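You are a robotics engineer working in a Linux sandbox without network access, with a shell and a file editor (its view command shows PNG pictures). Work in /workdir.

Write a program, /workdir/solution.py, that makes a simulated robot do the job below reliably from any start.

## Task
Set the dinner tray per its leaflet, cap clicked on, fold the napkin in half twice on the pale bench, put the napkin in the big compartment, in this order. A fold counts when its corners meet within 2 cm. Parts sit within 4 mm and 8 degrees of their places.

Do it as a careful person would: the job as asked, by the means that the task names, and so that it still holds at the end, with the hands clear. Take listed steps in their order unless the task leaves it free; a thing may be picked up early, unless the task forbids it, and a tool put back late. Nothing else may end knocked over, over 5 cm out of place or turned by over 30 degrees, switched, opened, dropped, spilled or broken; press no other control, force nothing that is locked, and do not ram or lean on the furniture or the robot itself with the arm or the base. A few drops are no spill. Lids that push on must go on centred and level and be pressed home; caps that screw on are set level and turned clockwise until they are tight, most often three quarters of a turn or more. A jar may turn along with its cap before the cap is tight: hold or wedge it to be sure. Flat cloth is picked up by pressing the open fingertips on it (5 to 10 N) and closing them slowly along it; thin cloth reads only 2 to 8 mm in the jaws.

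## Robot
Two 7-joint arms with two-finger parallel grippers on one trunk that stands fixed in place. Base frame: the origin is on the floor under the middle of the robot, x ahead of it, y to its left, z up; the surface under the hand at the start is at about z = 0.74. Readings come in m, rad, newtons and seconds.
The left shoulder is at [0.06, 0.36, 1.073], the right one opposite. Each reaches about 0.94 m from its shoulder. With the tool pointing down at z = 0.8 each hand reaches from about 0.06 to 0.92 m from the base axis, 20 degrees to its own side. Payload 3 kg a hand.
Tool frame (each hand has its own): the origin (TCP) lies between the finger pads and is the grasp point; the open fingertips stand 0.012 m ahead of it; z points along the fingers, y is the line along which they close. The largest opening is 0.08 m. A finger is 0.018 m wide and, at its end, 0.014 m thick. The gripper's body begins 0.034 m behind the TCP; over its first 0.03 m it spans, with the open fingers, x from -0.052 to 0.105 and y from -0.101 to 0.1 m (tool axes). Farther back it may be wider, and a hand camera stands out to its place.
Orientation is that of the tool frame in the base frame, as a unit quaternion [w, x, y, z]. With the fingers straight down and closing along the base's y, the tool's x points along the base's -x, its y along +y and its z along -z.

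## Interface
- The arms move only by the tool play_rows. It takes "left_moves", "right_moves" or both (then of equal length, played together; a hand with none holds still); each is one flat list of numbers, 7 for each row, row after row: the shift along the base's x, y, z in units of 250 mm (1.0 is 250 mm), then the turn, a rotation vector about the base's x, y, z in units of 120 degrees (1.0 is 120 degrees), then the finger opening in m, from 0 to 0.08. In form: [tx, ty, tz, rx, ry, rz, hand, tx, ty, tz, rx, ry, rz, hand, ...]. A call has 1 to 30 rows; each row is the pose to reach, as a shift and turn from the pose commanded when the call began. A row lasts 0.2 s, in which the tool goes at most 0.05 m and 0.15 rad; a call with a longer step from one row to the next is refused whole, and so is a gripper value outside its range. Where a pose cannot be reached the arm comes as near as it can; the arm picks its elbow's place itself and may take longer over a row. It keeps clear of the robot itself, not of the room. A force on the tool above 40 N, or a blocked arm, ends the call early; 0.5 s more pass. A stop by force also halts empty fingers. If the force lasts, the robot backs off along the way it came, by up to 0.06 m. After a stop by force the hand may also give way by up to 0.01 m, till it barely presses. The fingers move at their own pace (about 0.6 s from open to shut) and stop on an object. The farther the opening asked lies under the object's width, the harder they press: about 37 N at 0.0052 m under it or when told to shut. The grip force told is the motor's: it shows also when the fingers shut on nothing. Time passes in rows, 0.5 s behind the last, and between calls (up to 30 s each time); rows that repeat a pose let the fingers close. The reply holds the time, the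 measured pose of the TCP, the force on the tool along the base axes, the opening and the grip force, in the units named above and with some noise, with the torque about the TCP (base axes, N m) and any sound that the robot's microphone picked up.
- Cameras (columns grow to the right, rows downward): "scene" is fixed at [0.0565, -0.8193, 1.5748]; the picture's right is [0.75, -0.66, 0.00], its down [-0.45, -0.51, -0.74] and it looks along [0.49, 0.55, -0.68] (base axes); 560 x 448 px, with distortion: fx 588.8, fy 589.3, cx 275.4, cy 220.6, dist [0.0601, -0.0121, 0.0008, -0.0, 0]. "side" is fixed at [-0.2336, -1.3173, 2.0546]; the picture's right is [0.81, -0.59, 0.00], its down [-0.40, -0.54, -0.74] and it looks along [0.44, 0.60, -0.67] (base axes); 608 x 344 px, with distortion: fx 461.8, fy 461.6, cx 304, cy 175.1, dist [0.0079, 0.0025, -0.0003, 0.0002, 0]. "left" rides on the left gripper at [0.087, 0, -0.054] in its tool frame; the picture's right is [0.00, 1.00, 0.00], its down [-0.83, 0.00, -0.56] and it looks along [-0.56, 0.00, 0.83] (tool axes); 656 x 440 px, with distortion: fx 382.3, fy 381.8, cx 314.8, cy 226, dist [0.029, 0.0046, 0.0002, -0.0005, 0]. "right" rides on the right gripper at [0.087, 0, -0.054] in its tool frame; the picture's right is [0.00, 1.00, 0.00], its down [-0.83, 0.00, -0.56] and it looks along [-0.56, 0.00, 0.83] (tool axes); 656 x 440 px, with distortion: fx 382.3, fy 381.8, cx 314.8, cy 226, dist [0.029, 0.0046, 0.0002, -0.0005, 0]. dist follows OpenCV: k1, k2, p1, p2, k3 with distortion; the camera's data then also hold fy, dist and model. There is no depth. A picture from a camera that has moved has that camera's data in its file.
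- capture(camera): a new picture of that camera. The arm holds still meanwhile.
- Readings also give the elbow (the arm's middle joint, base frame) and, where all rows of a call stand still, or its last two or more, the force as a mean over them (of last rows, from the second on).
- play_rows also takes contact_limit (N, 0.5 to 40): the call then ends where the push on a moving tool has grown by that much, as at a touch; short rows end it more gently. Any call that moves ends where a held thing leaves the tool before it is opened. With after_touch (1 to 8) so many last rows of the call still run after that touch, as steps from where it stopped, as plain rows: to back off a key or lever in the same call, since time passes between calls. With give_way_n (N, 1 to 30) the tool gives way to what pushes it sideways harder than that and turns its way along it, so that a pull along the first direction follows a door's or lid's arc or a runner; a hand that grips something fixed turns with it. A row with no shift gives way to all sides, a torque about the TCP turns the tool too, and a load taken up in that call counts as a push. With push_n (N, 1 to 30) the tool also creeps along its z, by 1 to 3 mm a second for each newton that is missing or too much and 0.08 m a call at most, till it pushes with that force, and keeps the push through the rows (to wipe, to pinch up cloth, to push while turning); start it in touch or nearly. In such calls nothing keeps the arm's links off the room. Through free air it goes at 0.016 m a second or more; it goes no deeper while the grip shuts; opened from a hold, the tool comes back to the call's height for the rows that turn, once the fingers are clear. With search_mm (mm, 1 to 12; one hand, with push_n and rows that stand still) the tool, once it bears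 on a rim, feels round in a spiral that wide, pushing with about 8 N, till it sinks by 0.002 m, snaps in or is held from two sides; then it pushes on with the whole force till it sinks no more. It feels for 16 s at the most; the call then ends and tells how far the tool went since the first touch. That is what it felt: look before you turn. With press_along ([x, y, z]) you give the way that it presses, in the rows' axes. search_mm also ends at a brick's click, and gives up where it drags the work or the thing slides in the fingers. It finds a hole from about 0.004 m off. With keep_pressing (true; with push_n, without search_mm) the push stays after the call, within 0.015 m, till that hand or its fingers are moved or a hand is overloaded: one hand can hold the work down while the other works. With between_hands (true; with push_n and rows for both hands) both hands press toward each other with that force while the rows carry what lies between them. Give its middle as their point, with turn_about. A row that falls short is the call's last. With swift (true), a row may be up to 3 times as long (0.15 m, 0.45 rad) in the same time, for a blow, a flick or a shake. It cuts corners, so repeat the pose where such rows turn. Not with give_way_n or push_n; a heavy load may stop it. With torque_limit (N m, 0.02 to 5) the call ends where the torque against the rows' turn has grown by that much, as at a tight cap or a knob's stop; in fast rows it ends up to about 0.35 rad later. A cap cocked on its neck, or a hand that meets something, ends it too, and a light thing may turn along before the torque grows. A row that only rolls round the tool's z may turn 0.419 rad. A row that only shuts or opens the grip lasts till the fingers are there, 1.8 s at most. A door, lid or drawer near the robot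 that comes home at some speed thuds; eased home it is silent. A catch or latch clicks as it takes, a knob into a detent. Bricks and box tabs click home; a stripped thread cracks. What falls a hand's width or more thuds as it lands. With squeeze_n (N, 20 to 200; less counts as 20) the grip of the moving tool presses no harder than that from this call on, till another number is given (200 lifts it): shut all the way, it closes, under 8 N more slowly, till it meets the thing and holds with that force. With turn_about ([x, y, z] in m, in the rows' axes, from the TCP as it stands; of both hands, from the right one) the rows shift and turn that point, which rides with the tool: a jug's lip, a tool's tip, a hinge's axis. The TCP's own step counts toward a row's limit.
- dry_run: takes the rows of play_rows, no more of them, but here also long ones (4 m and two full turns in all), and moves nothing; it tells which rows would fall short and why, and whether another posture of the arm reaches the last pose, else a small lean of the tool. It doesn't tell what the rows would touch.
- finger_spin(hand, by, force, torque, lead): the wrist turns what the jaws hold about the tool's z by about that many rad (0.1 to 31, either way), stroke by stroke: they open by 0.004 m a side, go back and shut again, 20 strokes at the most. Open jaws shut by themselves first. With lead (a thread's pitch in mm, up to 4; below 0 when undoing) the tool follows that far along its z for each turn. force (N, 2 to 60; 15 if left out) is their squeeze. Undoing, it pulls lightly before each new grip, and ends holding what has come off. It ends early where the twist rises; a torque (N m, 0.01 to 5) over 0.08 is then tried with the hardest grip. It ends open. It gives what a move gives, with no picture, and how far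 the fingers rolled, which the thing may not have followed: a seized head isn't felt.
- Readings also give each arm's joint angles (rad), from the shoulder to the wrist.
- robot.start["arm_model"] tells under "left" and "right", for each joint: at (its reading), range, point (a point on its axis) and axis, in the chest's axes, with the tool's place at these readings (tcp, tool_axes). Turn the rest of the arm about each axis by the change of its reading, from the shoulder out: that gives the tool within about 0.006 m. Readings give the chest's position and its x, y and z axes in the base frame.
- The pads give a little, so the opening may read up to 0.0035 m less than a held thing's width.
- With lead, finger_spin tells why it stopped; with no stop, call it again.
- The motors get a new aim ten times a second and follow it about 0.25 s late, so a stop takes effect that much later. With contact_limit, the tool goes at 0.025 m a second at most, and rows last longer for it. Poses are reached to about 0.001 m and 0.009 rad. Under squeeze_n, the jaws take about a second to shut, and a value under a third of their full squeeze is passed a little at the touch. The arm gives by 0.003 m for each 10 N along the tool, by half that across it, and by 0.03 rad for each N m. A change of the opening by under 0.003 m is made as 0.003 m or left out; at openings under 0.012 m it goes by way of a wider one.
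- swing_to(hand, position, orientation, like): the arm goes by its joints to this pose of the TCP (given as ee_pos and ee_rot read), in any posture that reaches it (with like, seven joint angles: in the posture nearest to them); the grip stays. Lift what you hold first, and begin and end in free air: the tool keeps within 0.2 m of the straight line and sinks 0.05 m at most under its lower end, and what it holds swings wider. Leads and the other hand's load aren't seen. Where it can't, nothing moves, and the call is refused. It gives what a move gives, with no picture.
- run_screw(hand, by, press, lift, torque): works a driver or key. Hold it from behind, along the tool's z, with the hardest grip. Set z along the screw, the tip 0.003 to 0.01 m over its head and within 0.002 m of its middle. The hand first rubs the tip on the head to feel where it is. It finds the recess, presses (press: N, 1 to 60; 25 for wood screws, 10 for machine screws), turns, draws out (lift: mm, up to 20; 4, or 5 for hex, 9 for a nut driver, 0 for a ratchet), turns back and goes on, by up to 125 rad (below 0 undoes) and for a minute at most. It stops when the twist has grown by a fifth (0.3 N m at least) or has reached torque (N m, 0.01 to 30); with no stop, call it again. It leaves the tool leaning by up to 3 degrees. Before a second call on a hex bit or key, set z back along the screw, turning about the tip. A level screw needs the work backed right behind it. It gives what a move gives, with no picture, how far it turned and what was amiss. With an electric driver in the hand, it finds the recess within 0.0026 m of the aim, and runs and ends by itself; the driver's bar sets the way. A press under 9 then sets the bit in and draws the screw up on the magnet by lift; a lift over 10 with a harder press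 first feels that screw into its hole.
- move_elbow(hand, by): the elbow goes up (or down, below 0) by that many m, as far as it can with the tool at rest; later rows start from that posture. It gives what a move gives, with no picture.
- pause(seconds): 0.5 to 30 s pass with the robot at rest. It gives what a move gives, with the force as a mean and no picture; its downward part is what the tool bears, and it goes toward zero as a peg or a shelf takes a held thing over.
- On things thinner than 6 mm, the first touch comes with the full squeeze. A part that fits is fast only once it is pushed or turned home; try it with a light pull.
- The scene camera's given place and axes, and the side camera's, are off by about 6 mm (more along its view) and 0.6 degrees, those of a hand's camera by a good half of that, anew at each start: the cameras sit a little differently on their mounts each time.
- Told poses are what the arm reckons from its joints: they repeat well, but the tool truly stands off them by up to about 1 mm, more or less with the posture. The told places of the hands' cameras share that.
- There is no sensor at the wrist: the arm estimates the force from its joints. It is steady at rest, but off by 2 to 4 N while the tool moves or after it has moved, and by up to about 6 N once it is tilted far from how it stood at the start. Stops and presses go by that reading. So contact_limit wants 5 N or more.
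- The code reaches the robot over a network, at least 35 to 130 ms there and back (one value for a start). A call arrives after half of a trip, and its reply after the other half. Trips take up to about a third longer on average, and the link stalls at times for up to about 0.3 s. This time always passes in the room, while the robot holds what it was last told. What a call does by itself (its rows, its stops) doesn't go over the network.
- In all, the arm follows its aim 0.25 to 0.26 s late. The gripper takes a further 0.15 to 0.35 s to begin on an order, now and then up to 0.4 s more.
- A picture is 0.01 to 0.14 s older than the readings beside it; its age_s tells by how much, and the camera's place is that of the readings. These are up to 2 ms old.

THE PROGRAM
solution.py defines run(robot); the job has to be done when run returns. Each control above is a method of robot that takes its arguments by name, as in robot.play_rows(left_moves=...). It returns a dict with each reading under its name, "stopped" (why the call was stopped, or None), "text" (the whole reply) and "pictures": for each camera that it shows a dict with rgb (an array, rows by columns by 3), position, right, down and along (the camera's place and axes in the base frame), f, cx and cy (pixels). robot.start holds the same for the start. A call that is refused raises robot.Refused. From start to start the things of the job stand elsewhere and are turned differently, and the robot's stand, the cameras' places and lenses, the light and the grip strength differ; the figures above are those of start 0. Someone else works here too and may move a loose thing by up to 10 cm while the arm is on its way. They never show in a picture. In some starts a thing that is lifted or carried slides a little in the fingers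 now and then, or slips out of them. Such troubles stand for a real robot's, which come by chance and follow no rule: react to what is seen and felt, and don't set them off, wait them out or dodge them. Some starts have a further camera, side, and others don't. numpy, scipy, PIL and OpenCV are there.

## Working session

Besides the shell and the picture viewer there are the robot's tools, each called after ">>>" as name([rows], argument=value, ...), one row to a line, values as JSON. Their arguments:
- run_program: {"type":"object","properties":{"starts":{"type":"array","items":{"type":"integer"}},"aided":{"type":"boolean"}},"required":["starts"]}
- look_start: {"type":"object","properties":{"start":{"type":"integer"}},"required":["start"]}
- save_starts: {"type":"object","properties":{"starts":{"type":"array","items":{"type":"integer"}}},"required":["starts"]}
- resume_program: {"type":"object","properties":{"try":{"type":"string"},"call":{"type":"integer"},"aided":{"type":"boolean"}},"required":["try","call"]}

Start 0 reads:
time: 0.0
left_ee_pos: [0.6151, 0.3095, 0.9823]
left_ee_rot: [0.0, 0.0, 1.0, 0.0]
left_contact_force: [0.0, 0.0, 0.0]
left_torque: [0.0, 0.0, 0.0]
left_opening: 0.0801
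left_grasp_force: 0.0
left_joint angles: [0.094, 0.133, -0.003, 2.143, 0.0, 0.866, 0.091]
left_elbow: [0.183, 0.349, 1.3751]
right_ee_pos: [0.5662, -0.2978, 1.0777]
right_ee_rot: [0.0, -0.001, 1.0, -0.001]
right_contact_force: [0.0, 0.0, 0.0]
right_torque: [0.0, 0.0, 0.0]
right_opening: 0.0801
right_grasp_force: 0.0
right_joint angles: [0.065, -0.117, 0.058, 2.187, 0.005, 1.072, 0.117]
right_elbow: [0.1052, -0.3518, 1.396]
chest position: [-0.0002, -0.0, 1.073]
chest axes: [[1.0, 0.0, 0.0], [0.0, 1.0, 0.0], [0.0, 0.0, 1.0]]
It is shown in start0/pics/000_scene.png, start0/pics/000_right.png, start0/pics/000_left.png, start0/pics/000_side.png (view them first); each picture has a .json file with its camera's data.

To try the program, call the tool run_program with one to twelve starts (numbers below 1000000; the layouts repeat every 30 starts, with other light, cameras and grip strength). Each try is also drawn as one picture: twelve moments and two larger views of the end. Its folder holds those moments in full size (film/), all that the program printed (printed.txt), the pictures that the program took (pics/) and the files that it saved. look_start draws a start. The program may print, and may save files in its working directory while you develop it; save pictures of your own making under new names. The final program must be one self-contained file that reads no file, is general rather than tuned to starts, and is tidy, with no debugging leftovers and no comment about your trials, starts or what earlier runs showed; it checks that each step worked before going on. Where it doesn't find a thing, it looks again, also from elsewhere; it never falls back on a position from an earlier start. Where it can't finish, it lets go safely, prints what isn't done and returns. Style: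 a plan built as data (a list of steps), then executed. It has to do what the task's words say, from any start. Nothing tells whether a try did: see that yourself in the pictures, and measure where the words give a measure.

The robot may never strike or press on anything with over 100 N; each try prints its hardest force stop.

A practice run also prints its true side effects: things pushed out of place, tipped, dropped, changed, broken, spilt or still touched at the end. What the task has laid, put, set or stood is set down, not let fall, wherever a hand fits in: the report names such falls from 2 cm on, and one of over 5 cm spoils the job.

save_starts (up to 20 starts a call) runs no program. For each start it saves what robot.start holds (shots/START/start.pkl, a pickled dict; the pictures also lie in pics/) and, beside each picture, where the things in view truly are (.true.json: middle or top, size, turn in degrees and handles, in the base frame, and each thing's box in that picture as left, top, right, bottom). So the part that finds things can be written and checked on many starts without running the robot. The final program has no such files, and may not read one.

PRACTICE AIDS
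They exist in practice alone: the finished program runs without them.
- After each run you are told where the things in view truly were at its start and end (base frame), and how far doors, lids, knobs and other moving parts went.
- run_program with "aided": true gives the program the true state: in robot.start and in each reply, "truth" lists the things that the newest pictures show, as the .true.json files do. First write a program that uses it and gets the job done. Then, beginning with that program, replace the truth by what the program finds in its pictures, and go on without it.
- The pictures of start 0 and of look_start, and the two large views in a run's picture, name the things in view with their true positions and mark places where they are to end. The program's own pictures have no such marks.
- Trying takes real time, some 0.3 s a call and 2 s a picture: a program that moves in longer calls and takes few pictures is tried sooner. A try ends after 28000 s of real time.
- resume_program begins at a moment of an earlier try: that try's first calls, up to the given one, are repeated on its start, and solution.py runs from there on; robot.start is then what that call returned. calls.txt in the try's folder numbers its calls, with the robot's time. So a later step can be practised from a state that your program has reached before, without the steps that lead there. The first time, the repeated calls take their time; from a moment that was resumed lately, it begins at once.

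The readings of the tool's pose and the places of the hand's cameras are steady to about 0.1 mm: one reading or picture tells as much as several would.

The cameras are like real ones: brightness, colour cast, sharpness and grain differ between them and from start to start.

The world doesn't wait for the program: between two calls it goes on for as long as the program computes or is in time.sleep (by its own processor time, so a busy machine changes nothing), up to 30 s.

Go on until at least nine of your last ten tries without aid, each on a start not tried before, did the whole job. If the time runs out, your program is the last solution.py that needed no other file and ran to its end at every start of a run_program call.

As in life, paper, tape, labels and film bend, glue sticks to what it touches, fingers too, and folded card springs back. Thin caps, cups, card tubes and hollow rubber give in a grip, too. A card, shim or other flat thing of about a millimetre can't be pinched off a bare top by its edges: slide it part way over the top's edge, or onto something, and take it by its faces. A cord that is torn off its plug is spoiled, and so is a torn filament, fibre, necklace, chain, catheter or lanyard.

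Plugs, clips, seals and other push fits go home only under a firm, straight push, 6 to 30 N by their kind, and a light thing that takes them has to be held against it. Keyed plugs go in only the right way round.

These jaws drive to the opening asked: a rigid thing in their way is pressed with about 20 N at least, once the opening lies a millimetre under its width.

```bash
cd /workdir; ls -laR . | head -50; cat start0/pics/*.json; nproc; free -g; python3 -V
```

```text
.:
total 16
drwxr-xr-x  4 agent agent 4096 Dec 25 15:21 .
drwxr-xr-x 22 root  root  4096 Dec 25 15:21 ..
drwxr-xr-x  2 agent agent 4096 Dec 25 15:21 pics
drwxr-xr-x  3 agent agent 4096 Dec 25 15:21 start0

./pics:
total 8
drwxr-xr-x 2 agent agent 4096 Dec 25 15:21 .
drwxr-xr-x 4 agent agent 4096 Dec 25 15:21 ..

./start0:
total 12
drwxr-xr-x 3 agent agent 4096 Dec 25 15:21 .
drwxr-xr-x 4 agent agent 4096 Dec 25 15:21 ..
drwxr-xr-x 2 agent agent 4096 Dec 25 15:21 pics

./start0/pics:
total 1540
drwxr-xr-x 2 agent agent   4096 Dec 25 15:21 .
drwxr-xr-x 3 agent agent   4096 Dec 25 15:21 ..
-rw-r--r-- 1 agent agent    271 Jan  1  1970 000_left.json
-rw-r--r-- 1 agent agent 430600 Jan  1  1970 000_left.png
-rw-r--r-- 1 agent agent    270 Jan  1  1970 000_right.json
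-rw-r--r-- 1 agent agent 332102 Jan  1  1970 000_right.png
-rw-r--r-- 1 agent agent    273 Jan  1  1970 000_scene.json
-rw-r--r-- 1 agent agent 420959 Jan  1  1970 000_scene.png
-rw-r--r-- 1 agent agent    276 Jan  1  1970 000_side.json
-rw-r--r-- 1 agent agent 358246 Jan  1  1970 000_side.png
{"position": [0.5303, 0.3092, 1.036], "right": [-0.0001, 1.0, 0.0012], "down": [0.8271, -0.0007, 0.5622], "along": [0.5622, 0.001, -0.8271], "f": 382.3, "cx": 314.8, "cy": 226.0, "fy": 381.8, "dist": [0.029, 0.0046, 0.0002, -0.0005, 0], "model": "radial", "age_s": 0.097}{"position": [0.4794, -0.2964, 1.1313], "right": [-0.0006, 1.0, 0.0], "down": [0.8267, 0.0005, 0.5626], "along": [0.5626, 0.0003, -0.8267], "f": 382.3, "cx": 314.8, "cy": 226.0, "fy": 381.8, "dist": [0.029, 0.0046, 0.0002, -0.0005, 0], "model": "radial", "age_s": 0.115}{"position": [0.0565, -0.8193, 1.5748], "right": [0.7472, -0.6646, 0.0], "down": [-0.4501, -0.506, -0.7358], "along": [0.489, 0.5498, -0.6772], "f": 588.8, "cx": 275.4, "cy": 220.6, "fy": 589.3, "dist": [0.0601, -0.0121, 0.0008, -0.0, 0], "model": "radial", "age_s": 0.098}{"position": [-0.2336, -1.3173, 2.0546], "right": [0.807, -0.5905, 0.0], "down": [-0.3973, -0.5431, -0.7397], "along": [0.4368, 0.597, -0.6729], "f": 461.8, "cx": 304.0, "cy": 175.1, "fy": 461.6, "dist": [0.0079, 0.0025, -0.0003, 0.0002, 0], "model": "radial", "age_s": 0.108}2
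               total        used        free      shared  buff/cache   available
Mem:               3           0           3           0           0           3
Swap:              0           0           0
Python 3.13.15
```

View /workdir/start0/pics/000_scene.png

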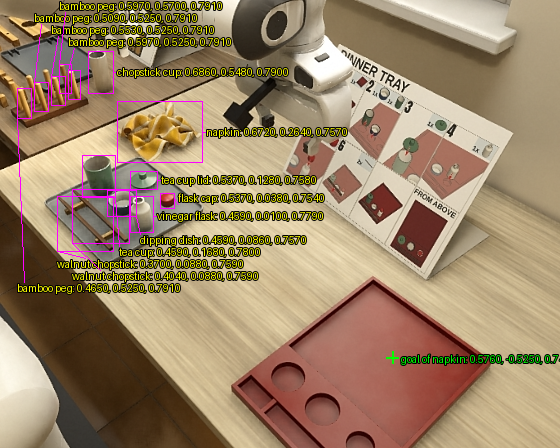

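View /workdir/start0/pics/000_right.png

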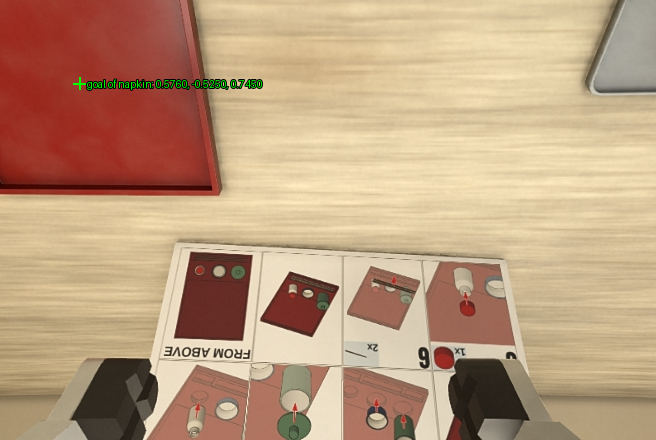

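View /workdir/start0/pics/000_left.png

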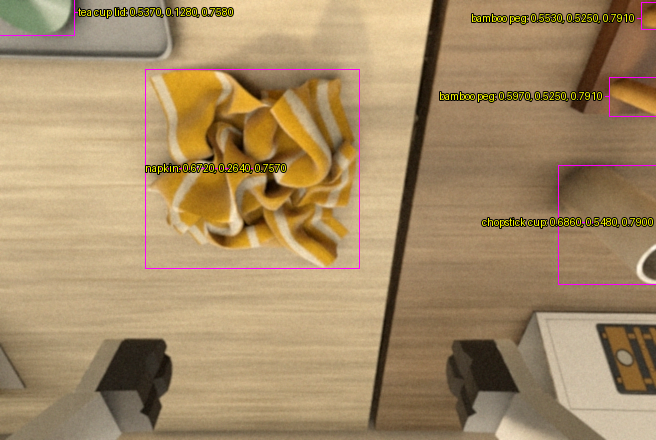

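View /workdir/start0/pics/000_side.png

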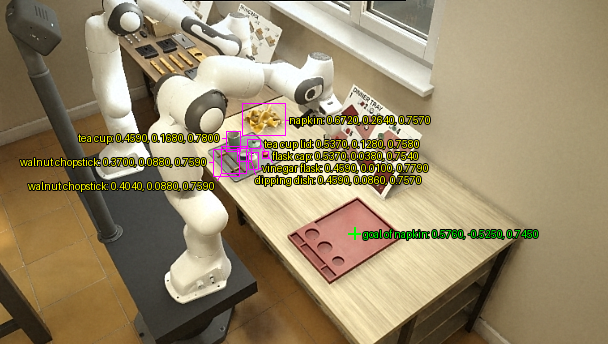

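>>> save_starts(starts=[0,1,2,3,4,5,6,7,8,9,10,11,12,13,14,15,16,17,18,19])

```text
shots/0: start.pkl, pics/000_scene.true.json, pics/000_right.true.json, pics/000_left.true.json, pics/000_side.true.json
shots/1: start.pkl, pics/000_scene.true.json, pics/000_right.true.json, pics/000_left.true.json, pics/000_side.true.json
shots/2: start.pkl, pics/000_scene.true.json, pics/000_right.true.json, pics/000_left.true.json, pics/000_side.true.json
shots/3: start.pkl, pics/000_scene.true.json, pics/000_right.true.json, pics/000_left.true.json, pics/000_side.true.json
shots/4: start.pkl, pics/000_scene.true.json, pics/000_right.true.json, pics/000_left.true.json, pics/000_side.true.json
shots/5: start.pkl, pics/000_scene.true.json, pics/000_right.true.json, pics/000_left.true.json, pics/000_side.true.json
shots/6: start.pkl, pics/000_scene.true.json, pics/000_right.true.json, pics/000_left.true.json, pics/000_side.true.json
shots/7: start.pkl, pics/000_scene.true.json, pics/000_right.true.json, pics/000_left.true.json, pics/000_side.true.json
shots/8: start.pkl, pics/000_scene.true.json, pics/000_right.true.json, pics/000_left.true.json, pics/000_side.true.json
shots/9: start.pkl, pics/000_scene.true.json, pics/000_right.true.json, pics/000_left.true.json, pics/000_side.true.json
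shots/10: start.pkl, pics/000_scene.true.json, pics/000_right.true.json, pics/000_left.true.json, pics/000_side.true.json
shots/11: start.pkl, pics/000_scene.true.json, pics/000_right.true.json, pics/000_left.true.json, pics/000_side.true.json
shots/12: start.pkl, pics/000_scene.true.json, pics/000_right.true.json, pics/000_left.true.json, pics/000_side.true.json
shots/13: start.pkl, pics/000_scene.true.json, pics/000_right.true.json, pics/000_left.true.json, pics/000_side.true.json
shots/14: start.pkl, pics/000_scene.true.json, pics/000_right.true.json, pics/000_left.true.json, pics/000_side.true.json
shots/15: start.pkl, pics/000_scene.true.json, pics/000_right.true.json, pics/000_left.true.json, pics/000_side.true.json
shots/16: start.pkl, pics/000_scene.true.json, pics/000_right.true.json, pics/000_left.true.json, pics/000_side.true.json
shots/17: start.pkl, pics/000_scene.true.json, pics/000_right.true.json, pics/000_left.true.json, pics/000_side.true.json
shots/18: start.pkl, pics/000_scene.true.json, pics/000_right.true.json, pics/000_left.true.json, pics/000_side.true.json
shots/19: start.pkl, pics/000_scene.true.json, pics/000_right.true.json, pics/000_left.true.json, pics/000_side.true.json
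```

```bash
cd /workdir; ls -R shots | head -40; ls pics | head; python3 -c "import cv2,scipy,numpy,PIL;print(cv2.__version__,scipy.__version__,numpy.__version__,PIL.__version__)"; pip list 2>/dev/null
```

```text
shots:
0
1
10
11
12
13
14
15
16
17
18
19
2
3
4
5
6
7
8
9

shots/0:
pics
start.pkl

shots/0/pics:
000_left.json
000_left.png
000_left.true.json
000_right.json
000_right.png
000_right.true.json
000_scene.json
000_scene.png
000_scene.true.json
000_side.json
000_side.png
000_side.true.json

4.12.0 1.16.1 2.3.5 12.3.0
```

>>> save_starts(starts=[20,21,22,23,24,25,26,27,28,29,30,31,32,33,34,35,36,37,38,39])

```text
shots/20: start.pkl, pics/000_scene.true.json, pics/000_right.true.json, pics/000_left.true.json, pics/000_side.true.json
shots/21: start.pkl, pics/000_scene.true.json, pics/000_right.true.json, pics/000_left.true.json, pics/000_side.true.json
shots/22: start.pkl, pics/000_scene.true.json, pics/000_right.true.json, pics/000_left.true.json, pics/000_side.true.json
shots/23: start.pkl, pics/000_scene.true.json, pics/000_right.true.json, pics/000_left.true.json, pics/000_side.true.json
shots/24: start.pkl, pics/000_scene.true.json, pics/000_right.true.json, pics/000_left.true.json, pics/000_side.true.json
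shots/25: start.pkl, pics/000_scene.true.json, pics/000_right.true.json, pics/000_left.true.json, pics/000_side.true.json
shots/26: start.pkl, pics/000_scene.true.json, pics/000_right.true.json, pics/000_left.true.json, pics/000_side.true.json
shots/27: start.pkl, pics/000_scene.true.json, pics/000_right.true.json, pics/000_left.true.json, pics/000_side.true.json
shots/28: start.pkl, pics/000_scene.true.json, pics/000_right.true.json, pics/000_left.true.json, pics/000_side.true.json
shots/29: start.pkl, pics/000_scene.true.json, pics/000_right.true.json, pics/000_left.true.json, pics/000_side.true.json
shots/30: start.pkl, pics/000_scene.true.json, pics/000_right.true.json, pics/000_left.true.json, pics/000_side.true.json
shots/31: start.pkl, pics/000_scene.true.json, pics/000_right.true.json, pics/000_left.true.json, pics/000_side.true.json
shots/32: start.pkl, pics/000_scene.true.json, pics/000_right.true.json, pics/000_left.true.json, pics/000_side.true.json
shots/33: start.pkl, pics/000_scene.true.json, pics/000_right.true.json, pics/000_left.true.json, pics/000_side.true.json
shots/34: start.pkl, pics/000_scene.true.json, pics/000_right.true.json, pics/000_left.true.json, pics/000_side.true.json
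shots/35: start.pkl, pics/000_scene.true.json, pics/000_right.true.json, pics/000_left.true.json, pics/000_side.true.json
shots/36: start.pkl, pics/000_scene.true.json, pics/000_right.true.json, pics/000_left.true.json, pics/000_side.true.json
shots/37: start.pkl, pics/000_scene.true.json, pics/000_right.true.json, pics/000_left.true.json, pics/000_side.true.json
shots/38: start.pkl, pics/000_scene.true.json, pics/000_right.true.json, pics/000_left.true.json, pics/000_side.true.json
shots/39: start.pkl, pics/000_scene.true.json, pics/000_right.true.json, pics/000_left.true.json, pics/000_side.true.json
```

```bash
cd /workdir; cat shots/0/pics/000_scene.true.json; echo; cat shots/0/pics/000_right.true.json; echo; python3 -c "
import pickle
d=pickle.load(open('shots/0/start.pkl','rb'))
for k,v in d.items():
    if k=='pictures':
        for c,p in v.items(): print(c,{a:(b if a!='rgb' else b.shape) for a,b in p.items()})
    else: print(k,':',v)
"
```

```text
{"time_s": 0.0, "things": [{"name": "tea cup", "centre": [0.459, 0.168, 0.78], "size": [0.056, 0.056, 0.072], "yaw": -90.0, "tilt": 0, "foot_top_z": [0.744, 0.816], "box": [82, 155, 115, 197]}, {"name": "dipping dish", "centre": [0.459, 0.086, 0.757], "size": [0.058, 0.058, 0.027], "yaw": -90.0, "tilt": 0, "foot_top_z": [0.744, 0.771], "box": [107, 190, 136, 216]}, {"name": "vinegar flask", "centre": [0.459, 0.01, 0.779], "size": [0.038, 0.038, 0.07], "yaw": -90.0, "tilt": 0, "foot_top_z": [0.744, 0.814], "box": [130, 196, 153, 232]}, {"name": "tea cup lid", "centre": [0.537, 0.128, 0.758], "size": [0.058, 0.058, 0.029], "yaw": -90.0, "tilt": 0, "foot_top_z": [0.744, 0.773], "box": [130, 171, 157, 189]}, {"name": "walnut chopstick", "centre": [0.37, 0.088, 0.759], "size": [0.21, 0.007, 0.007], "yaw": -90.0, "tilt":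 0, "foot_top_z": [0.756, 0.763], "box": [57, 196, 113, 251]}, {"name": "walnut chopstick", "centre": [0.404, 0.088, 0.759], "size": [0.21, 0.007, 0.007], "yaw": -90.0, "tilt": 0, "foot_top_z": [0.756, 0.763], "box": [72, 189, 129, 243]}, {"name": "flask cap", "centre": [0.537, 0.038, 0.754], "size": [0.03, 0.03, 0.02], "yaw": -90.0, "tilt": 0, "foot_top_z": [0.744, 0.764], "box": [160, 193, 174, 208]}, {"name": "napkin", "centre": [0.672, 0.264, 0.757], "corners": [[0.59, 0.327, 0.753], [0.594, 0.187, 0.741], [0.751, 0.198, 0.741], [0.734, 0.344, 0.741]], "top_z": 0.804, "own_corners": [[0.613, 0.327, 0.741], [0.594, 0.187, 0.741], [0.751, 0.198, 0.741], [0.734, 0.344, 0.741]], "lies_open": 0.25, "box": [117, 101, 202, 162]}, {"name": "pale bench", "top": [0.696, -0.25, 0.74], "size": [1.26, 0.78], "yaw": -90.0}, {"name": "big compartment", "top": [0.576, -0.525, 0.745], "size": [0.23, 0.21], "yaw": -90.0}, {"name": "bamboo peg", "centre": [0.597, 0.525, 0.791], "size": [0.013, 0.013, 0.085], "yaw": -90.0, "tilt": 0, "foot_top_z": [0.749, 0.834], "box": [68, 70, 80, 99]}, {"name": "bamboo peg", "centre": [0.553, 0.525, 0.791], "size": [0.013, 0.013, 0.085], "yaw": -90.0, "tilt": 0, "foot_top_z": [0.749, 0.834], "box": [51, 76, 65, 105]}, {"name": "bamboo peg", "centre": [0.509, 0.525, 0.791], "size": [0.013, 0.013, 0.085], "yaw": -90.0, "tilt": 0, "foot_top_z": [0.749, 0.834], "box": [34, 82, 48, 111]}, {"name": "chopstick cup", "centre": [0.686, 0.548, 0.79], "size": [0.044, 0.044, 0.1], "yaw": -90.0, "tilt": 0, "foot_top_z": [0.74, 0.84], "box": [88, 51, 113, 93]}, {"name": "bamboo peg", "centre": [0.597, 0.57, 0.791], "size": [0.013, 0.013, 0.085], "yaw": -90.0, "tilt": 0, "foot_top_z": [0.749, 0.834], "box": [59, 64, 71, 93]}, {"name": "bamboo peg", "centre": [0.465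, 0.525, 0.791], "size": [0.013, 0.013, 0.085], "yaw": -90.0, "tilt": 0, "foot_top_z": [0.749, 0.834], "box": [17, 88, 31, 118]}]}
{"time_s": 0.0, "things": [{"name": "tea cup", "centre": [0.459, 0.168, 0.78], "size": [0.056, 0.056, 0.072], "yaw": -90.0, "tilt": 0, "foot_top_z": [0.744, 0.816]}, {"name": "dipping dish", "centre": [0.459, 0.086, 0.757], "size": [0.058, 0.058, 0.027], "yaw": -90.0, "tilt": 0, "foot_top_z": [0.744, 0.771]}, {"name": "vinegar flask", "centre": [0.459, 0.01, 0.779], "size": [0.038, 0.038, 0.07], "yaw": -90.0, "tilt": 0, "foot_top_z": [0.744, 0.814]}, {"name": "tea cup lid", "centre": [0.537, 0.128, 0.758], "size": [0.058, 0.058, 0.029], "yaw": -90.0, "tilt": 0, "foot_top_z": [0.744, 0.773]}, {"name": "walnut chopstick", "centre": [0.37, 0.088, 0.759], "size": [0.21, 0.007, 0.007], "yaw": -90.0, "tilt": 0, "foot_top_z": [0.756, 0.763]}, {"name": "walnut chopstick", "centre": [0.404, 0.088, 0.759], "size": [0.21, 0.007, 0.007], "yaw": -90.0, "tilt": 0, "foot_top_z": [0.756, 0.763]}, {"name": "flask cap", "centre": [0.537, 0.038, 0.754], "size": [0.03, 0.03, 0.02], "yaw": -90.0, "tilt": 0, "foot_top_z": [0.744, 0.764]}, {"name": "napkin", "centre": [0.672, 0.264, 0.757], "corners": [[0.59, 0.327, 0.753], [0.594, 0.187, 0.741], [0.751, 0.198, 0.741], [0.734, 0.344, 0.741]], "top_z": 0.804, "own_corners": [[0.613, 0.327, 0.741], [0.594, 0.187, 0.741], [0.751, 0.198, 0.741], [0.734, 0.344, 0.741]], "lies_open": 0.25}, {"name": "pale bench", "top": [0.696, -0.25, 0.74], "size": [1.26, 0.78], "yaw": -90.0}, {"name": "big compartment", "top": [0.576, -0.525, 0.745], "size": [0.23, 0.21], "yaw": -90.0}, {"name": "bamboo peg", "centre": [0.597, 0.525, 0.791], "size": [0.013, 0.013, 0.085], "yaw": -90.0, "tilt": 0, "foot_top_z": [0.749, 0.834]}, {"name":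 "bamboo peg", "centre": [0.553, 0.525, 0.791], "size": [0.013, 0.013, 0.085], "yaw": -90.0, "tilt": 0, "foot_top_z": [0.749, 0.834]}, {"name": "bamboo peg", "centre": [0.509, 0.525, 0.791], "size": [0.013, 0.013, 0.085], "yaw": -90.0, "tilt": 0, "foot_top_z": [0.749, 0.834]}, {"name": "chopstick cup", "centre": [0.686, 0.548, 0.79], "size": [0.044, 0.044, 0.1], "yaw": -90.0, "tilt": 0, "foot_top_z": [0.74, 0.84]}, {"name": "bamboo peg", "centre": [0.597, 0.57, 0.791], "size": [0.013, 0.013, 0.085], "yaw": -90.0, "tilt": 0, "foot_top_z": [0.749, 0.834]}, {"name": "bamboo peg", "centre": [0.465, 0.525, 0.791], "size": [0.013, 0.013, 0.085], "yaw": -90.0, "tilt": 0, "foot_top_z": [0.749, 0.834]}]}
stopped : None
text : time: 0.0
left_ee_pos: [0.6151, 0.3095, 0.9823]
left_ee_rot: [0.0, 0.0, 1.0, 0.0]
left_contact_force: [0.0, 0.0, 0.0]
left_torque: [0.0, 0.0, 0.0]
left_opening: 0.0801
left_grasp_force: 0.0
left_joint angles: [0.094, 0.133, -0.003, 2.143, 0.0, 0.866, 0.091]
left_elbow: [0.183, 0.349, 1.3751]
right_ee_pos: [0.5662, -0.2978, 1.0777]
right_ee_rot: [0.0, -0.001, 1.0, -0.001]
right_contact_force: [0.0, 0.0, 0.0]
right_torque: [0.0, 0.0, 0.0]
right_opening: 0.0801
right_grasp_force: 0.0
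right_joint angles: [0.065, -0.117, 0.058, 2.187, 0.005, 1.072, 0.117]
right_elbow: [0.1052, -0.3518, 1.396]
chest position: [-0.0002, -0.0, 1.073]
chest axes: [[1.0, 0.0, 0.0], [0.0, 1.0, 0.0], [0.0, 0.0, 1.0]]
time : 0.0
left_ee_pos : [0.6151, 0.3095, 0.9823]
left_ee_rot : [0.0, 0.0, 1.0, 0.0]
left_contact_force : [0.0, 0.0, 0.0]
left_torque : [0.0, 0.0, 0.0]
left_opening : 0.0801
left_grasp_force : 0.0
left_joint angles : [0.094, 0.133, -0.003, 2.143, 0.0, 0.866, 0.091]
left_elbow : [0.183, 0.349, 1.3751]
right_ee_pos : [0.5662, -0.2978, 1.0777]
right_ee_rot : [0.0, -0.001, 1.0, -0.001]
right_contact_force : [0.0, 0.0, 0.0]
right_torque : [0.0, 0.0, 0.0]
right_opening : 0.0801
right_grasp_force : 0.0
right_joint angles : [0.065, -0.117, 0.058, 2.187, 0.005, 1.072, 0.117]
right_elbow : [0.1052, -0.3518, 1.396]
chest position : [-0.0002, -0.0, 1.073]
chest axes : [[1.0, 0.0, 0.0], [0.0, 1.0, 0.0], [0.0, 0.0, 1.0]]
scene {'position': array([ 0.0565, -0.8193,  1.5748]), 'right': array([ 0.7472, -0.6646,  0.    ]), 'down': array([-0.4501, -0.506 , -0.7358]), 'along': array([ 0.489 ,  0.5498, -0.6772]), 'f': 588.8, 'cx': 275.4, 'cy': 220.6, 'fy': 589.3, 'dist': array([ 0.0601, -0.0121,  0.0008, -0.    ,  0.    ]), 'model': 'radial', 'age_s': 0.098, 'rgb': (448, 560, 3)}
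right {'position': array([ 0.4794, -0.2964,  1.1313]), 'right': array([-6.e-04,  1.e+00,  0.e+00]), 'down': array([8.267e-01, 5.000e-04, 5.626e-01]), 'along': array([ 5.626e-01,  3.000e-04, -8.267e-01]), 'f': 382.3, 'cx': 314.8, 'cy': 226.0, 'fy': 381.8, 'dist': array([ 0.029 ,  0.0046,  0.0002, -0.0005,  0.    ]), 'model': 'radial', 'age_s': 0.115, 'rgb': (440, 656, 3)}
left {'position': array([0.5303, 0.3092, 1.036 ]), 'right': array([-1.0e-04,  1.0e+00,  1.2e-03]), 'down': array([ 8.271e-01, -7.000e-04,  5.622e-01]), 'along': array([ 0.5622,  0.001 , -0.8271]), 'f': 382.3, 'cx': 314.8, 'cy': 226.0, 'fy': 381.8, 'dist': array([ 0.029 ,  0.0046,  0.0002, -0.0005,  0.    ]), 'model': 'radial', 'age_s': 0.097, 'rgb': (440, 656, 3)}
side {'position': array([-0.2336, -1.3173,  2.0546]), 'right': array([ 0.807 , -0.5905,  0.    ]), 'down': array([-0.3973, -0.5431, -0.7397]), 'along': array([ 0.4368,  0.597 , -0.6729]), 'f': 461.8, 'cx': 304.0, 'cy': 175.1, 'fy': 461.6, 'dist': array([ 0.0079,  0.0025, -0.0003,  0.0002,  0.    ]), 'model': 'radial', 'age_s': 0.108, 'rgb': (344, 608, 3)}
arm_model : {'left': {'at': [0.09512, 0.13282, -0.00419, 2.14309, 0.0007, 0.86621, 0.09041], 'range': [[-2.86234, 2.86234], [-1.72788, 1.72788], [-2.86234, 2.86234], [0.10472, 3.03687], [-2.86234, 2.86234], [-0.57596, 3.12414], [-3.64774, 2.07694]], 'point': [[0.06, 0.36, 0.0], [0.06, 0.36, 0.0], [0.1016, 0.356, 0.3132], [0.1831, 0.3486, 0.3023], [0.5276, 0.3173, 0.1163], [0.5276, 0.3173, 0.1163], [0.6152, 0.3094, 0.0092]], 'axis': [[0.0, 0.0, -1.0], [0.0949, 0.9955, 0.0], [-0.1318, 0.0126, -0.9912], [0.0907, 0.9959, 0.0006], [-0.7584, 0.0687, 0.6481], [0.0902, 0.9959, 0.0], [0.0004, 0.0, 1.0]], 'slides': [False, False, False, False, False, False, False], 'tcp': [0.6151, 0.3094, -0.0908], 'tool_axes':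 [[-1.0, -0.0001, 0.0004], [-0.0001, 1.0, 0.0], [-0.0004, 0.0, -1.0]]}, 'right': {'at': [0.06405, -0.11659, 0.0569, 2.1869, 0.00593, 1.07093, 0.11694], 'range': [[-2.86234, 2.86234], [-1.72788, 1.72788], [-2.86234, 2.86234], [0.10472, 3.03687], [-2.86234, 2.86234], [-0.57596, 3.12414], [-3.64774, 2.07694]], 'point': [[0.06, -0.36, 0.0], [0.06, -0.36, 0.0], [0.0233, -0.3624, 0.3139], [0.1047, -0.3524, 0.3234], [0.4786, -0.3079, 0.2118], [0.4786, -0.3079, 0.2118], [0.566, -0.2977, 0.1048]], 'axis': [[0.0, 0.0, 1.0], [-0.064, 0.9979, 0.0], [-0.116, -0.0074, 0.9932], [-0.1203, 0.9927, -0.0066], [0.8717, 0.1025, -0.4792], [-0.1175, 0.9931, -0.0015], [0.0003, -0.0014, -1.0]], 'slides': [False, False, False, False, False, False, False], 'tcp': [0.5661, -0.2978, 0.0048], 'tool_axes': [[-1.0, -0.0009, -0.0003], [-0.0009, 1.0, -0.0014], [0.0003, -0.0014, -1.0]]}}
```

```bash
cd /workdir; mkdir -p tools view; cat > tools/montage.py <<'E'
import sys,cv2,numpy as np
def montage(files,out,cols=3,scale=1.0,labels=None):
    ims=[]
    for i,f in enumerate(files):
        im=cv2.imread(f) if isinstance(f,str) else f
        if im is None: continue
        if scale!=1: im=cv2.resize(im,None,fx=scale,fy=scale,interpolation=cv2.INTER_AREA if scale<1 else cv2.INTER_CUBIC)
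        im=im.copy()
        lab=labels[i] if labels else (f if isinstance(f,str) else str(i))
        cv2.putText(im,lab[-40:],(4,14),0,0.45,(0,0,0),3);cv2.putText(im,lab[-40:],(4,14),0,0.45,(0,255,255),1)
        ims.append(im)
    h=max(i.shape[0] for i in ims);w=max(i.shape[1] for i in ims)
    rows=(len(ims)+cols-1)//cols
    M=np.zeros((rows*h,cols*w,3),np.uint8)
    for k,im in enumerate(ims):
        r,c=divmod(k,cols);M[r*h:r*h+im.shape[0],c*w:c*w+im.shape[1]]=im
    cv2.imwrite(out,M)
if __name__=='__main__':
    montage(sys.argv[4:],sys.argv[1],int(sys.argv[2]),float(sys.argv[3]))
E
python3 tools/montage.py view/m1.png 4 0.85 $(for i in $(seq 0 11); do echo shots/$i/pics/000_scene.png; done)
python3 tools/montage.py view/m2.png 4 0.85 $(for i in $(seq 12 23); do echo shots/$i/pics/000_scene.png; done)
python3 - <<'E'
import json,glob,pickle
for s in range(40):
    T={}
    d=json.load(open(f'shots/{s}/pics/000_scene.true.json'))['things']
    p=pickle.load(open(f'shots/{s}/start.pkl','rb'))
    out=[]
    for t in d:
        n=t['name']
        if n in('tea cup','dipping dish','vinegar flask','tea cup lid','flask cap','napkin','walnut chopstick'): out.append(f"{n.split()[-1]} {t['centre'][0]:.3f},{t['centre'][1]:.3f}"+(f" y{t['yaw']:.0f}" if 'chop' in n else ''))
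        elif n in('pale bench','big compartment'): out.append(f"{n.split()[-1][:4]} {t['top']} {t['size']} {t['yaw']}")
    print(s,' | '.join(out), list(p['pictures']))
E
```

```text
0 cup 0.459,0.168 | dish 0.459,0.086 | flask 0.459,0.010 | lid 0.537,0.128 | chopstick 0.370,0.088 y-90 | chopstick 0.404,0.088 y-90 | cap 0.537,0.038 | napkin 0.672,0.264 | benc [0.696, -0.25, 0.74] [1.26, 0.78] -90.0 | comp [0.576, -0.525, 0.745] [0.23, 0.21] -90.0 ['scene', 'right', 'left', 'side']
1 cup 0.444,0.179 | dish 0.441,0.097 | flask 0.439,0.021 | lid 0.520,0.137 | chopstick 0.352,0.102 y-92 | chopstick 0.386,0.101 y-92 | cap 0.518,0.047 | napkin 0.672,0.264 | benc [0.696, -0.25, 0.74] [1.26, 0.78] -90.0 | comp [0.576, -0.525, 0.745] [0.23, 0.21] -90.0 ['scene', 'right', 'left', 'side']
2 cup 0.449,0.182 | dish 0.442,0.100 | flask 0.435,0.024 | lid 0.523,0.135 | chopstick 0.353,0.109 y-95 | chopstick 0.387,0.107 y-95 | cap 0.515,0.045 | napkin 0.672,0.264 | benc [0.696, -0.25, 0.74] [1.26, 0.78] -90.0 | comp [0.576, -0.525, 0.745] [0.23, 0.21] -90.0 ['scene', 'right', 'left', 'side']
3 cup 0.434,0.193 | dish 0.434,0.111 | flask 0.433,0.035 | lid 0.512,0.152 | chopstick 0.345,0.113 y-90 | chopstick 0.379,0.113 y-90 | cap 0.511,0.062 | napkin 0.672,0.265 | benc [0.696, -0.25, 0.74] [1.26, 0.78] -90.0 | comp [0.576, -0.525, 0.745] [0.23, 0.21] -90.0 ['scene', 'right', 'left', 'side']
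4 cup 0.450,0.169 | dish 0.447,0.087 | flask 0.444,0.012 | lid 0.526,0.127 | chopstick 0.358,0.093 y-92 | chopstick 0.392,0.091 y-92 | cap 0.523,0.037 | napkin 0.672,0.264 | benc [0.696, -0.25, 0.74] [1.26, 0.78] -90.0 | comp [0.576, -0.525, 0.745] [0.23, 0.21] -90.0 ['scene', 'right', 'left', 'side']
5 cup 0.445,0.169 | dish 0.444,0.087 | flask 0.442,0.011 | lid 0.522,0.128 | chopstick 0.355,0.090 y-91 | chopstick 0.389,0.089 y-91 | cap 0.521,0.038 | napkin 0.672,0.264 | benc [0.696, -0.25, 0.74] [1.26, 0.78] -90.0 | comp [0.576, -0.525, 0.745] [0.23, 0.21] -90.0 ['scene', 'right', 'left', 'side']
6 cup 0.442,0.180 | dish 0.449,0.098 | flask 0.455,0.022 | lid 0.523,0.146 | chopstick 0.360,0.093 y-86 | chopstick 0.394,0.096 y-86 | cap 0.530,0.057 | napkin 0.672,0.265 | benc [0.696, -0.25, 0.74] [1.26, 0.78] -90.0 | comp [0.576, -0.525, 0.745] [0.23, 0.21] -90.0 ['scene', 'right', 'left', 'side']
7 cup 0.453,0.169 | dish 0.451,0.087 | flask 0.449,0.011 | lid 0.530,0.127 | chopstick 0.362,0.091 y-91 | chopstick 0.396,0.090 y-91 | cap 0.528,0.037 | napkin 0.672,0.265 | benc [0.696, -0.25, 0.74] [1.26, 0.78] -90.0 | comp [0.576, -0.525, 0.745] [0.23, 0.21] -90.0 ['scene', 'right', 'left', 'side']
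8 cup 0.448,0.187 | dish 0.447,0.105 | flask 0.447,0.029 | lid 0.526,0.146 | chopstick 0.358,0.108 y-91 | chopstick 0.392,0.108 y-91 | cap 0.525,0.056 | napkin 0.672,0.265 | benc [0.696, -0.25, 0.74] [1.26, 0.78] -90.0 | comp [0.576, -0.525, 0.745] [0.23, 0.21] -90.0 ['scene', 'right', 'left', 'side']
9 cup 0.429,0.186 | dish 0.430,0.104 | flask 0.431,0.028 | lid 0.507,0.147 | chopstick 0.341,0.105 y-89 | chopstick 0.375,0.105 y-89 | cap 0.508,0.057 | napkin 0.672,0.265 | benc [0.696, -0.25, 0.74] [1.26, 0.78] -90.0 | comp [0.576, -0.525, 0.745] [0.23, 0.21] -90.0 ['scene', 'right', 'left', 'side']
10 cup 0.456,0.187 | dish 0.448,0.105 | flask 0.441,0.030 | lid 0.530,0.140 | chopstick 0.360,0.116 y-95 | chopstick 0.394,0.112 y-95 | cap 0.521,0.050 | napkin 0.672,0.265 | benc [0.696, -0.25, 0.74] [1.26, 0.78] -90.0 | comp [0.576, -0.525, 0.745] [0.23, 0.21] -90.0 ['scene', 'right', 'left', 'side']
11 cup 0.459,0.198 | dish 0.460,0.116 | flask 0.460,0.040 | lid 0.537,0.159 | chopstick 0.371,0.117 y-90 | chopstick 0.405,0.117 y-90 | cap 0.538,0.069 | napkin 0.672,0.265 | benc [0.696, -0.25, 0.74] [1.26, 0.78] -90.0 | comp [0.576, -0.525, 0.745] [0.23, 0.21] -90.0 ['scene', 'right', 'left', 'side']
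12 cup 0.441,0.177 | dish 0.438,0.095 | flask 0.434,0.019 | lid 0.517,0.133 | chopstick 0.349,0.101 y-93 | chopstick 0.383,0.100 y-93 | cap 0.513,0.044 | napkin 0.672,0.265 | benc [0.696, -0.25, 0.74] [1.26, 0.78] -90.0 | comp [0.576, -0.525, 0.745] [0.23, 0.21] -90.0 ['scene', 'right', 'left', 'side']
13 cup 0.452,0.189 | dish 0.445,0.107 | flask 0.438,0.031 | lid 0.526,0.142 | chopstick 0.356,0.117 y-95 | chopstick 0.390,0.114 y-95 | cap 0.518,0.052 | napkin 0.672,0.264 | benc [0.696, -0.25, 0.74] [1.26, 0.78] -90.0 | comp [0.576, -0.525, 0.745] [0.23, 0.21] -90.0 ['scene', 'right', 'left', 'side']
14 cup 0.455,0.173 | dish 0.453,0.091 | flask 0.451,0.015 | lid 0.532,0.131 | chopstick 0.364,0.095 y-91 | chopstick 0.398,0.094 y-91 | cap 0.530,0.041 | napkin 0.672,0.265 | benc [0.696, -0.25, 0.74] [1.26, 0.78] -90.0 | comp [0.576, -0.525, 0.745] [0.23, 0.21] -90.0 ['scene', 'right', 'left', 'side']
15 cup 0.445,0.176 | dish 0.442,0.094 | flask 0.439,0.019 | lid 0.522,0.133 | chopstick 0.353,0.100 y-92 | chopstick 0.387,0.099 y-92 | cap 0.518,0.043 | napkin 0.672,0.265 | benc [0.696, -0.25, 0.74] [1.26, 0.78] -90.0 | comp [0.576, -0.525, 0.745] [0.23, 0.21] -90.0 ['scene', 'right', 'left', 'side']
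16 cup 0.453,0.199 | dish 0.447,0.118 | flask 0.440,0.042 | lid 0.528,0.153 | chopstick 0.358,0.127 y-95 | chopstick 0.392,0.124 y-95 | cap 0.520,0.064 | napkin 0.672,0.264 | benc [0.696, -0.25, 0.74] [1.26, 0.78] -90.0 | comp [0.576, -0.525, 0.745] [0.23, 0.21] -90.0 ['scene', 'right', 'left', 'side']
17 cup 0.431,0.167 | dish 0.432,0.085 | flask 0.432,0.009 | lid 0.509,0.127 | chopstick 0.343,0.086 y-90 | chopstick 0.377,0.086 y-90 | cap 0.510,0.037 | napkin 0.672,0.265 | benc [0.696, -0.25, 0.74] [1.26, 0.78] -90.0 | comp [0.576, -0.525, 0.745] [0.23, 0.21] -90.0 ['scene', 'right', 'left', 'side']
18 cup 0.450,0.169 | dish 0.442,0.087 | flask 0.434,0.011 | lid 0.524,0.121 | chopstick 0.354,0.098 y-96 | chopstick 0.388,0.095 y-96 | cap 0.515,0.031 | napkin 0.672,0.265 | benc [0.696, -0.25, 0.74] [1.26, 0.78] -90.0 | comp [0.576, -0.525, 0.745] [0.23, 0.21] -90.0 ['scene', 'right', 'left', 'side']
19 cup 0.458,0.182 | dish 0.455,0.100 | flask 0.452,0.024 | lid 0.534,0.139 | chopstick 0.366,0.106 y-92 | chopstick 0.400,0.104 y-92 | cap 0.531,0.049 | napkin 0.672,0.265 | benc [0.696, -0.25, 0.74] [1.26, 0.78] -90.0 | comp [0.576, -0.525, 0.745] [0.23, 0.21] -90.0 ['scene', 'right', 'left', 'side']
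20 cup 0.495,0.222 | dish 0.500,0.140 | flask 0.505,0.064 | lid 0.576,0.187 | chopstick 0.411,0.137 y-86 | chopstick 0.445,0.139 y-86 | cap 0.581,0.097 | napkin 0.722,0.315 | benc [0.746, -0.2, 0.74] [1.26, 0.78] -90.0 | comp [0.626, -0.475, 0.745] [0.23, 0.21] -90.0 ['scene', 'right', 'left', 'side']
21 cup 0.455,0.180 | dish 0.446,0.098 | flask 0.438,0.023 | lid 0.529,0.132 | chopstick 0.358,0.110 y-96 | chopstick 0.392,0.106 y-96 | cap 0.519,0.042 | napkin 0.672,0.265 | benc [0.696, -0.25, 0.74] [1.26, 0.78] -90.0 | comp [0.576, -0.525, 0.745] [0.23, 0.21] -90.0 ['scene', 'right', 'left', 'side']
22 cup 0.436,0.185 | dish 0.435,0.103 | flask 0.434,0.027 | lid 0.513,0.144 | chopstick 0.346,0.105 y-90 | chopstick 0.380,0.105 y-90 | cap 0.513,0.054 | napkin 0.672,0.265 | benc [0.696, -0.25, 0.74] [1.26, 0.78] -90.0 | comp [0.576, -0.525, 0.745] [0.23, 0.21] -90.0 ['scene', 'right', 'left', 'side']
23 cup 0.437,0.182 | dish 0.440,0.100 | flask 0.442,0.024 | lid 0.516,0.144 | chopstick 0.351,0.099 y-88 | chopstick 0.385,0.100 y-88 | cap 0.519,0.054 | napkin 0.672,0.265 | benc [0.696, -0.25, 0.74] [1.26, 0.78] -90.0 | comp [0.576, -0.525, 0.745] [0.23, 0.21] -90.0 ['scene', 'right', 'left', 'side']
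24 cup 0.443,0.167 | dish 0.449,0.085 | flask 0.455,0.009 | lid 0.524,0.132 | chopstick 0.360,0.080 y-86 | chopstick 0.394,0.083 y-86 | cap 0.531,0.043 | napkin 0.672,0.265 | benc [0.696, -0.25, 0.74] [1.26, 0.78] -90.0 | comp [0.576, -0.525, 0.745] [0.23, 0.21] -90.0 ['scene', 'right', 'left', 'side']
25 cup 0.455,0.180 | dish 0.455,0.098 | flask 0.455,0.022 | lid 0.533,0.140 | chopstick 0.366,0.100 y-90 | chopstick 0.400,0.100 y-90 | cap 0.533,0.050 | napkin 0.672,0.265 | benc [0.696, -0.25, 0.74] [1.26, 0.78] -90.0 | comp [0.576, -0.525, 0.745] [0.23, 0.21] -90.0 ['scene', 'right', 'left', 'side']
26 cup 0.450,0.179 | dish 0.448,0.097 | flask 0.446,0.021 | lid 0.527,0.137 | chopstick 0.359,0.101 y-92 | chopstick 0.393,0.100 y-92 | cap 0.524,0.047 | napkin 0.672,0.264 | benc [0.696, -0.25, 0.74] [1.26, 0.78] -90.0 | comp [0.576, -0.525, 0.745] [0.23, 0.21] -90.0 ['scene', 'right', 'left', 'side']
27 cup 0.429,0.186 | dish 0.430,0.104 | flask 0.431,0.028 | lid 0.508,0.146 | chopstick 0.341,0.105 y-89 | chopstick 0.375,0.105 y-89 | cap 0.508,0.056 | napkin 0.672,0.265 | benc [0.696, -0.25, 0.74] [1.26, 0.78] -90.0 | comp [0.576, -0.525, 0.745] [0.23, 0.21] -90.0 ['scene', 'right', 'left', 'side']
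28 cup 0.450,0.188 | dish 0.448,0.106 | flask 0.446,0.030 | lid 0.527,0.146 | chopstick 0.359,0.110 y-91 | chopstick 0.393,0.109 y-91 | cap 0.524,0.056 | napkin 0.672,0.265 | benc [0.696, -0.25, 0.74] [1.26, 0.78] -90.0 | comp [0.576, -0.525, 0.745] [0.23, 0.21] -90.0 ['scene', 'right', 'left', 'side']
29 cup 0.441,0.195 | dish 0.444,0.113 | flask 0.445,0.037 | lid 0.520,0.157 | chopstick 0.354,0.113 y-89 | chopstick 0.388,0.114 y-89 | cap 0.523,0.067 | napkin 0.672,0.264 | benc [0.696, -0.25, 0.74] [1.26, 0.78] -90.0 | comp [0.576, -0.525, 0.745] [0.23, 0.21] -90.0 ['scene', 'right', 'left', 'side']
30 cup 0.458,0.168 | dish 0.459,0.086 | flask 0.459,0.010 | lid 0.537,0.128 | chopstick 0.370,0.088 y-90 | chopstick 0.404,0.088 y-90 | cap 0.537,0.038 | napkin 0.672,0.265 | benc [0.696, -0.25, 0.74] [1.26, 0.78] -90.0 | comp [0.576, -0.525, 0.745] [0.23, 0.21] -90.0 ['scene', 'right', 'left', 'side']
31 cup 0.444,0.179 | dish 0.441,0.097 | flask 0.439,0.021 | lid 0.520,0.137 | chopstick 0.352,0.102 y-92 | chopstick 0.386,0.101 y-92 | cap 0.518,0.047 | napkin 0.672,0.264 | benc [0.696, -0.25, 0.74] [1.26, 0.78] -90.0 | comp [0.576, -0.525, 0.745] [0.23, 0.21] -90.0 ['scene', 'right', 'left', 'side']
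32 cup 0.449,0.182 | dish 0.442,0.100 | flask 0.435,0.024 | lid 0.523,0.135 | chopstick 0.353,0.110 y-95 | chopstick 0.387,0.107 y-95 | cap 0.515,0.045 | napkin 0.672,0.265 | benc [0.696, -0.25, 0.74] [1.26, 0.78] -90.0 | comp [0.576, -0.525, 0.745] [0.23, 0.21] -90.0 ['scene', 'right', 'left', 'side']
33 cup 0.434,0.193 | dish 0.434,0.111 | flask 0.433,0.035 | lid 0.512,0.152 | chopstick 0.345,0.113 y-90 | chopstick 0.379,0.113 y-90 | cap 0.511,0.062 | napkin 0.672,0.265 | benc [0.696, -0.25, 0.74] [1.26, 0.78] -90.0 | comp [0.576, -0.525, 0.745] [0.23, 0.21] -90.0 ['scene', 'right', 'left', 'side']
34 cup 0.450,0.170 | dish 0.447,0.088 | flask 0.444,0.012 | lid 0.526,0.127 | chopstick 0.358,0.093 y-92 | chopstick 0.392,0.092 y-92 | cap 0.523,0.037 | napkin 0.672,0.265 | benc [0.696, -0.25, 0.74] [1.26, 0.78] -90.0 | comp [0.576, -0.525, 0.745] [0.23, 0.21] -90.0 ['scene', 'right', 'left', 'side']
35 cup 0.445,0.169 | dish 0.443,0.087 | flask 0.442,0.011 | lid 0.522,0.128 | chopstick 0.355,0.090 y-91 | chopstick 0.389,0.090 y-91 | cap 0.521,0.038 | napkin 0.672,0.265 | benc [0.696, -0.25, 0.74] [1.26, 0.78] -90.0 | comp [0.576, -0.525, 0.745] [0.23, 0.21] -90.0 ['scene', 'right', 'left', 'side']
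36 cup 0.442,0.180 | dish 0.449,0.098 | flask 0.455,0.022 | lid 0.523,0.146 | chopstick 0.360,0.093 y-86 | chopstick 0.394,0.096 y-86 | cap 0.530,0.056 | napkin 0.672,0.264 | benc [0.696, -0.25, 0.74] [1.26, 0.78] -90.0 | comp [0.576, -0.525, 0.745] [0.23, 0.21] -90.0 ['scene', 'right', 'left', 'side']
37 cup 0.453,0.169 | dish 0.451,0.087 | flask 0.449,0.011 | lid 0.530,0.127 | chopstick 0.362,0.091 y-91 | chopstick 0.396,0.090 y-91 | cap 0.528,0.037 | napkin 0.672,0.265 | benc [0.696, -0.25, 0.74] [1.26, 0.78] -90.0 | comp [0.576, -0.525, 0.745] [0.23, 0.21] -90.0 ['scene', 'right', 'left', 'side']
38 cup 0.448,0.187 | dish 0.447,0.105 | flask 0.447,0.029 | lid 0.526,0.146 | chopstick 0.358,0.108 y-91 | chopstick 0.392,0.108 y-91 | cap 0.525,0.056 | napkin 0.672,0.265 | benc [0.696, -0.25, 0.74] [1.26, 0.78] -90.0 | comp [0.576, -0.525, 0.745] [0.23, 0.21] -90.0 ['scene', 'right', 'left', 'side']
39 cup 0.429,0.186 | dish 0.430,0.104 | flask 0.431,0.028 | lid 0.507,0.147 | chopstick 0.341,0.105 y-89 | chopstick 0.375,0.105 y-89 | cap 0.508,0.057 | napkin 0.672,0.265 | benc [0.696, -0.25, 0.74] [1.26, 0.78] -90.0 | comp [0.576, -0.525, 0.745] [0.23, 0.21] -90.0 ['scene', 'right', 'left', 'side']
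```

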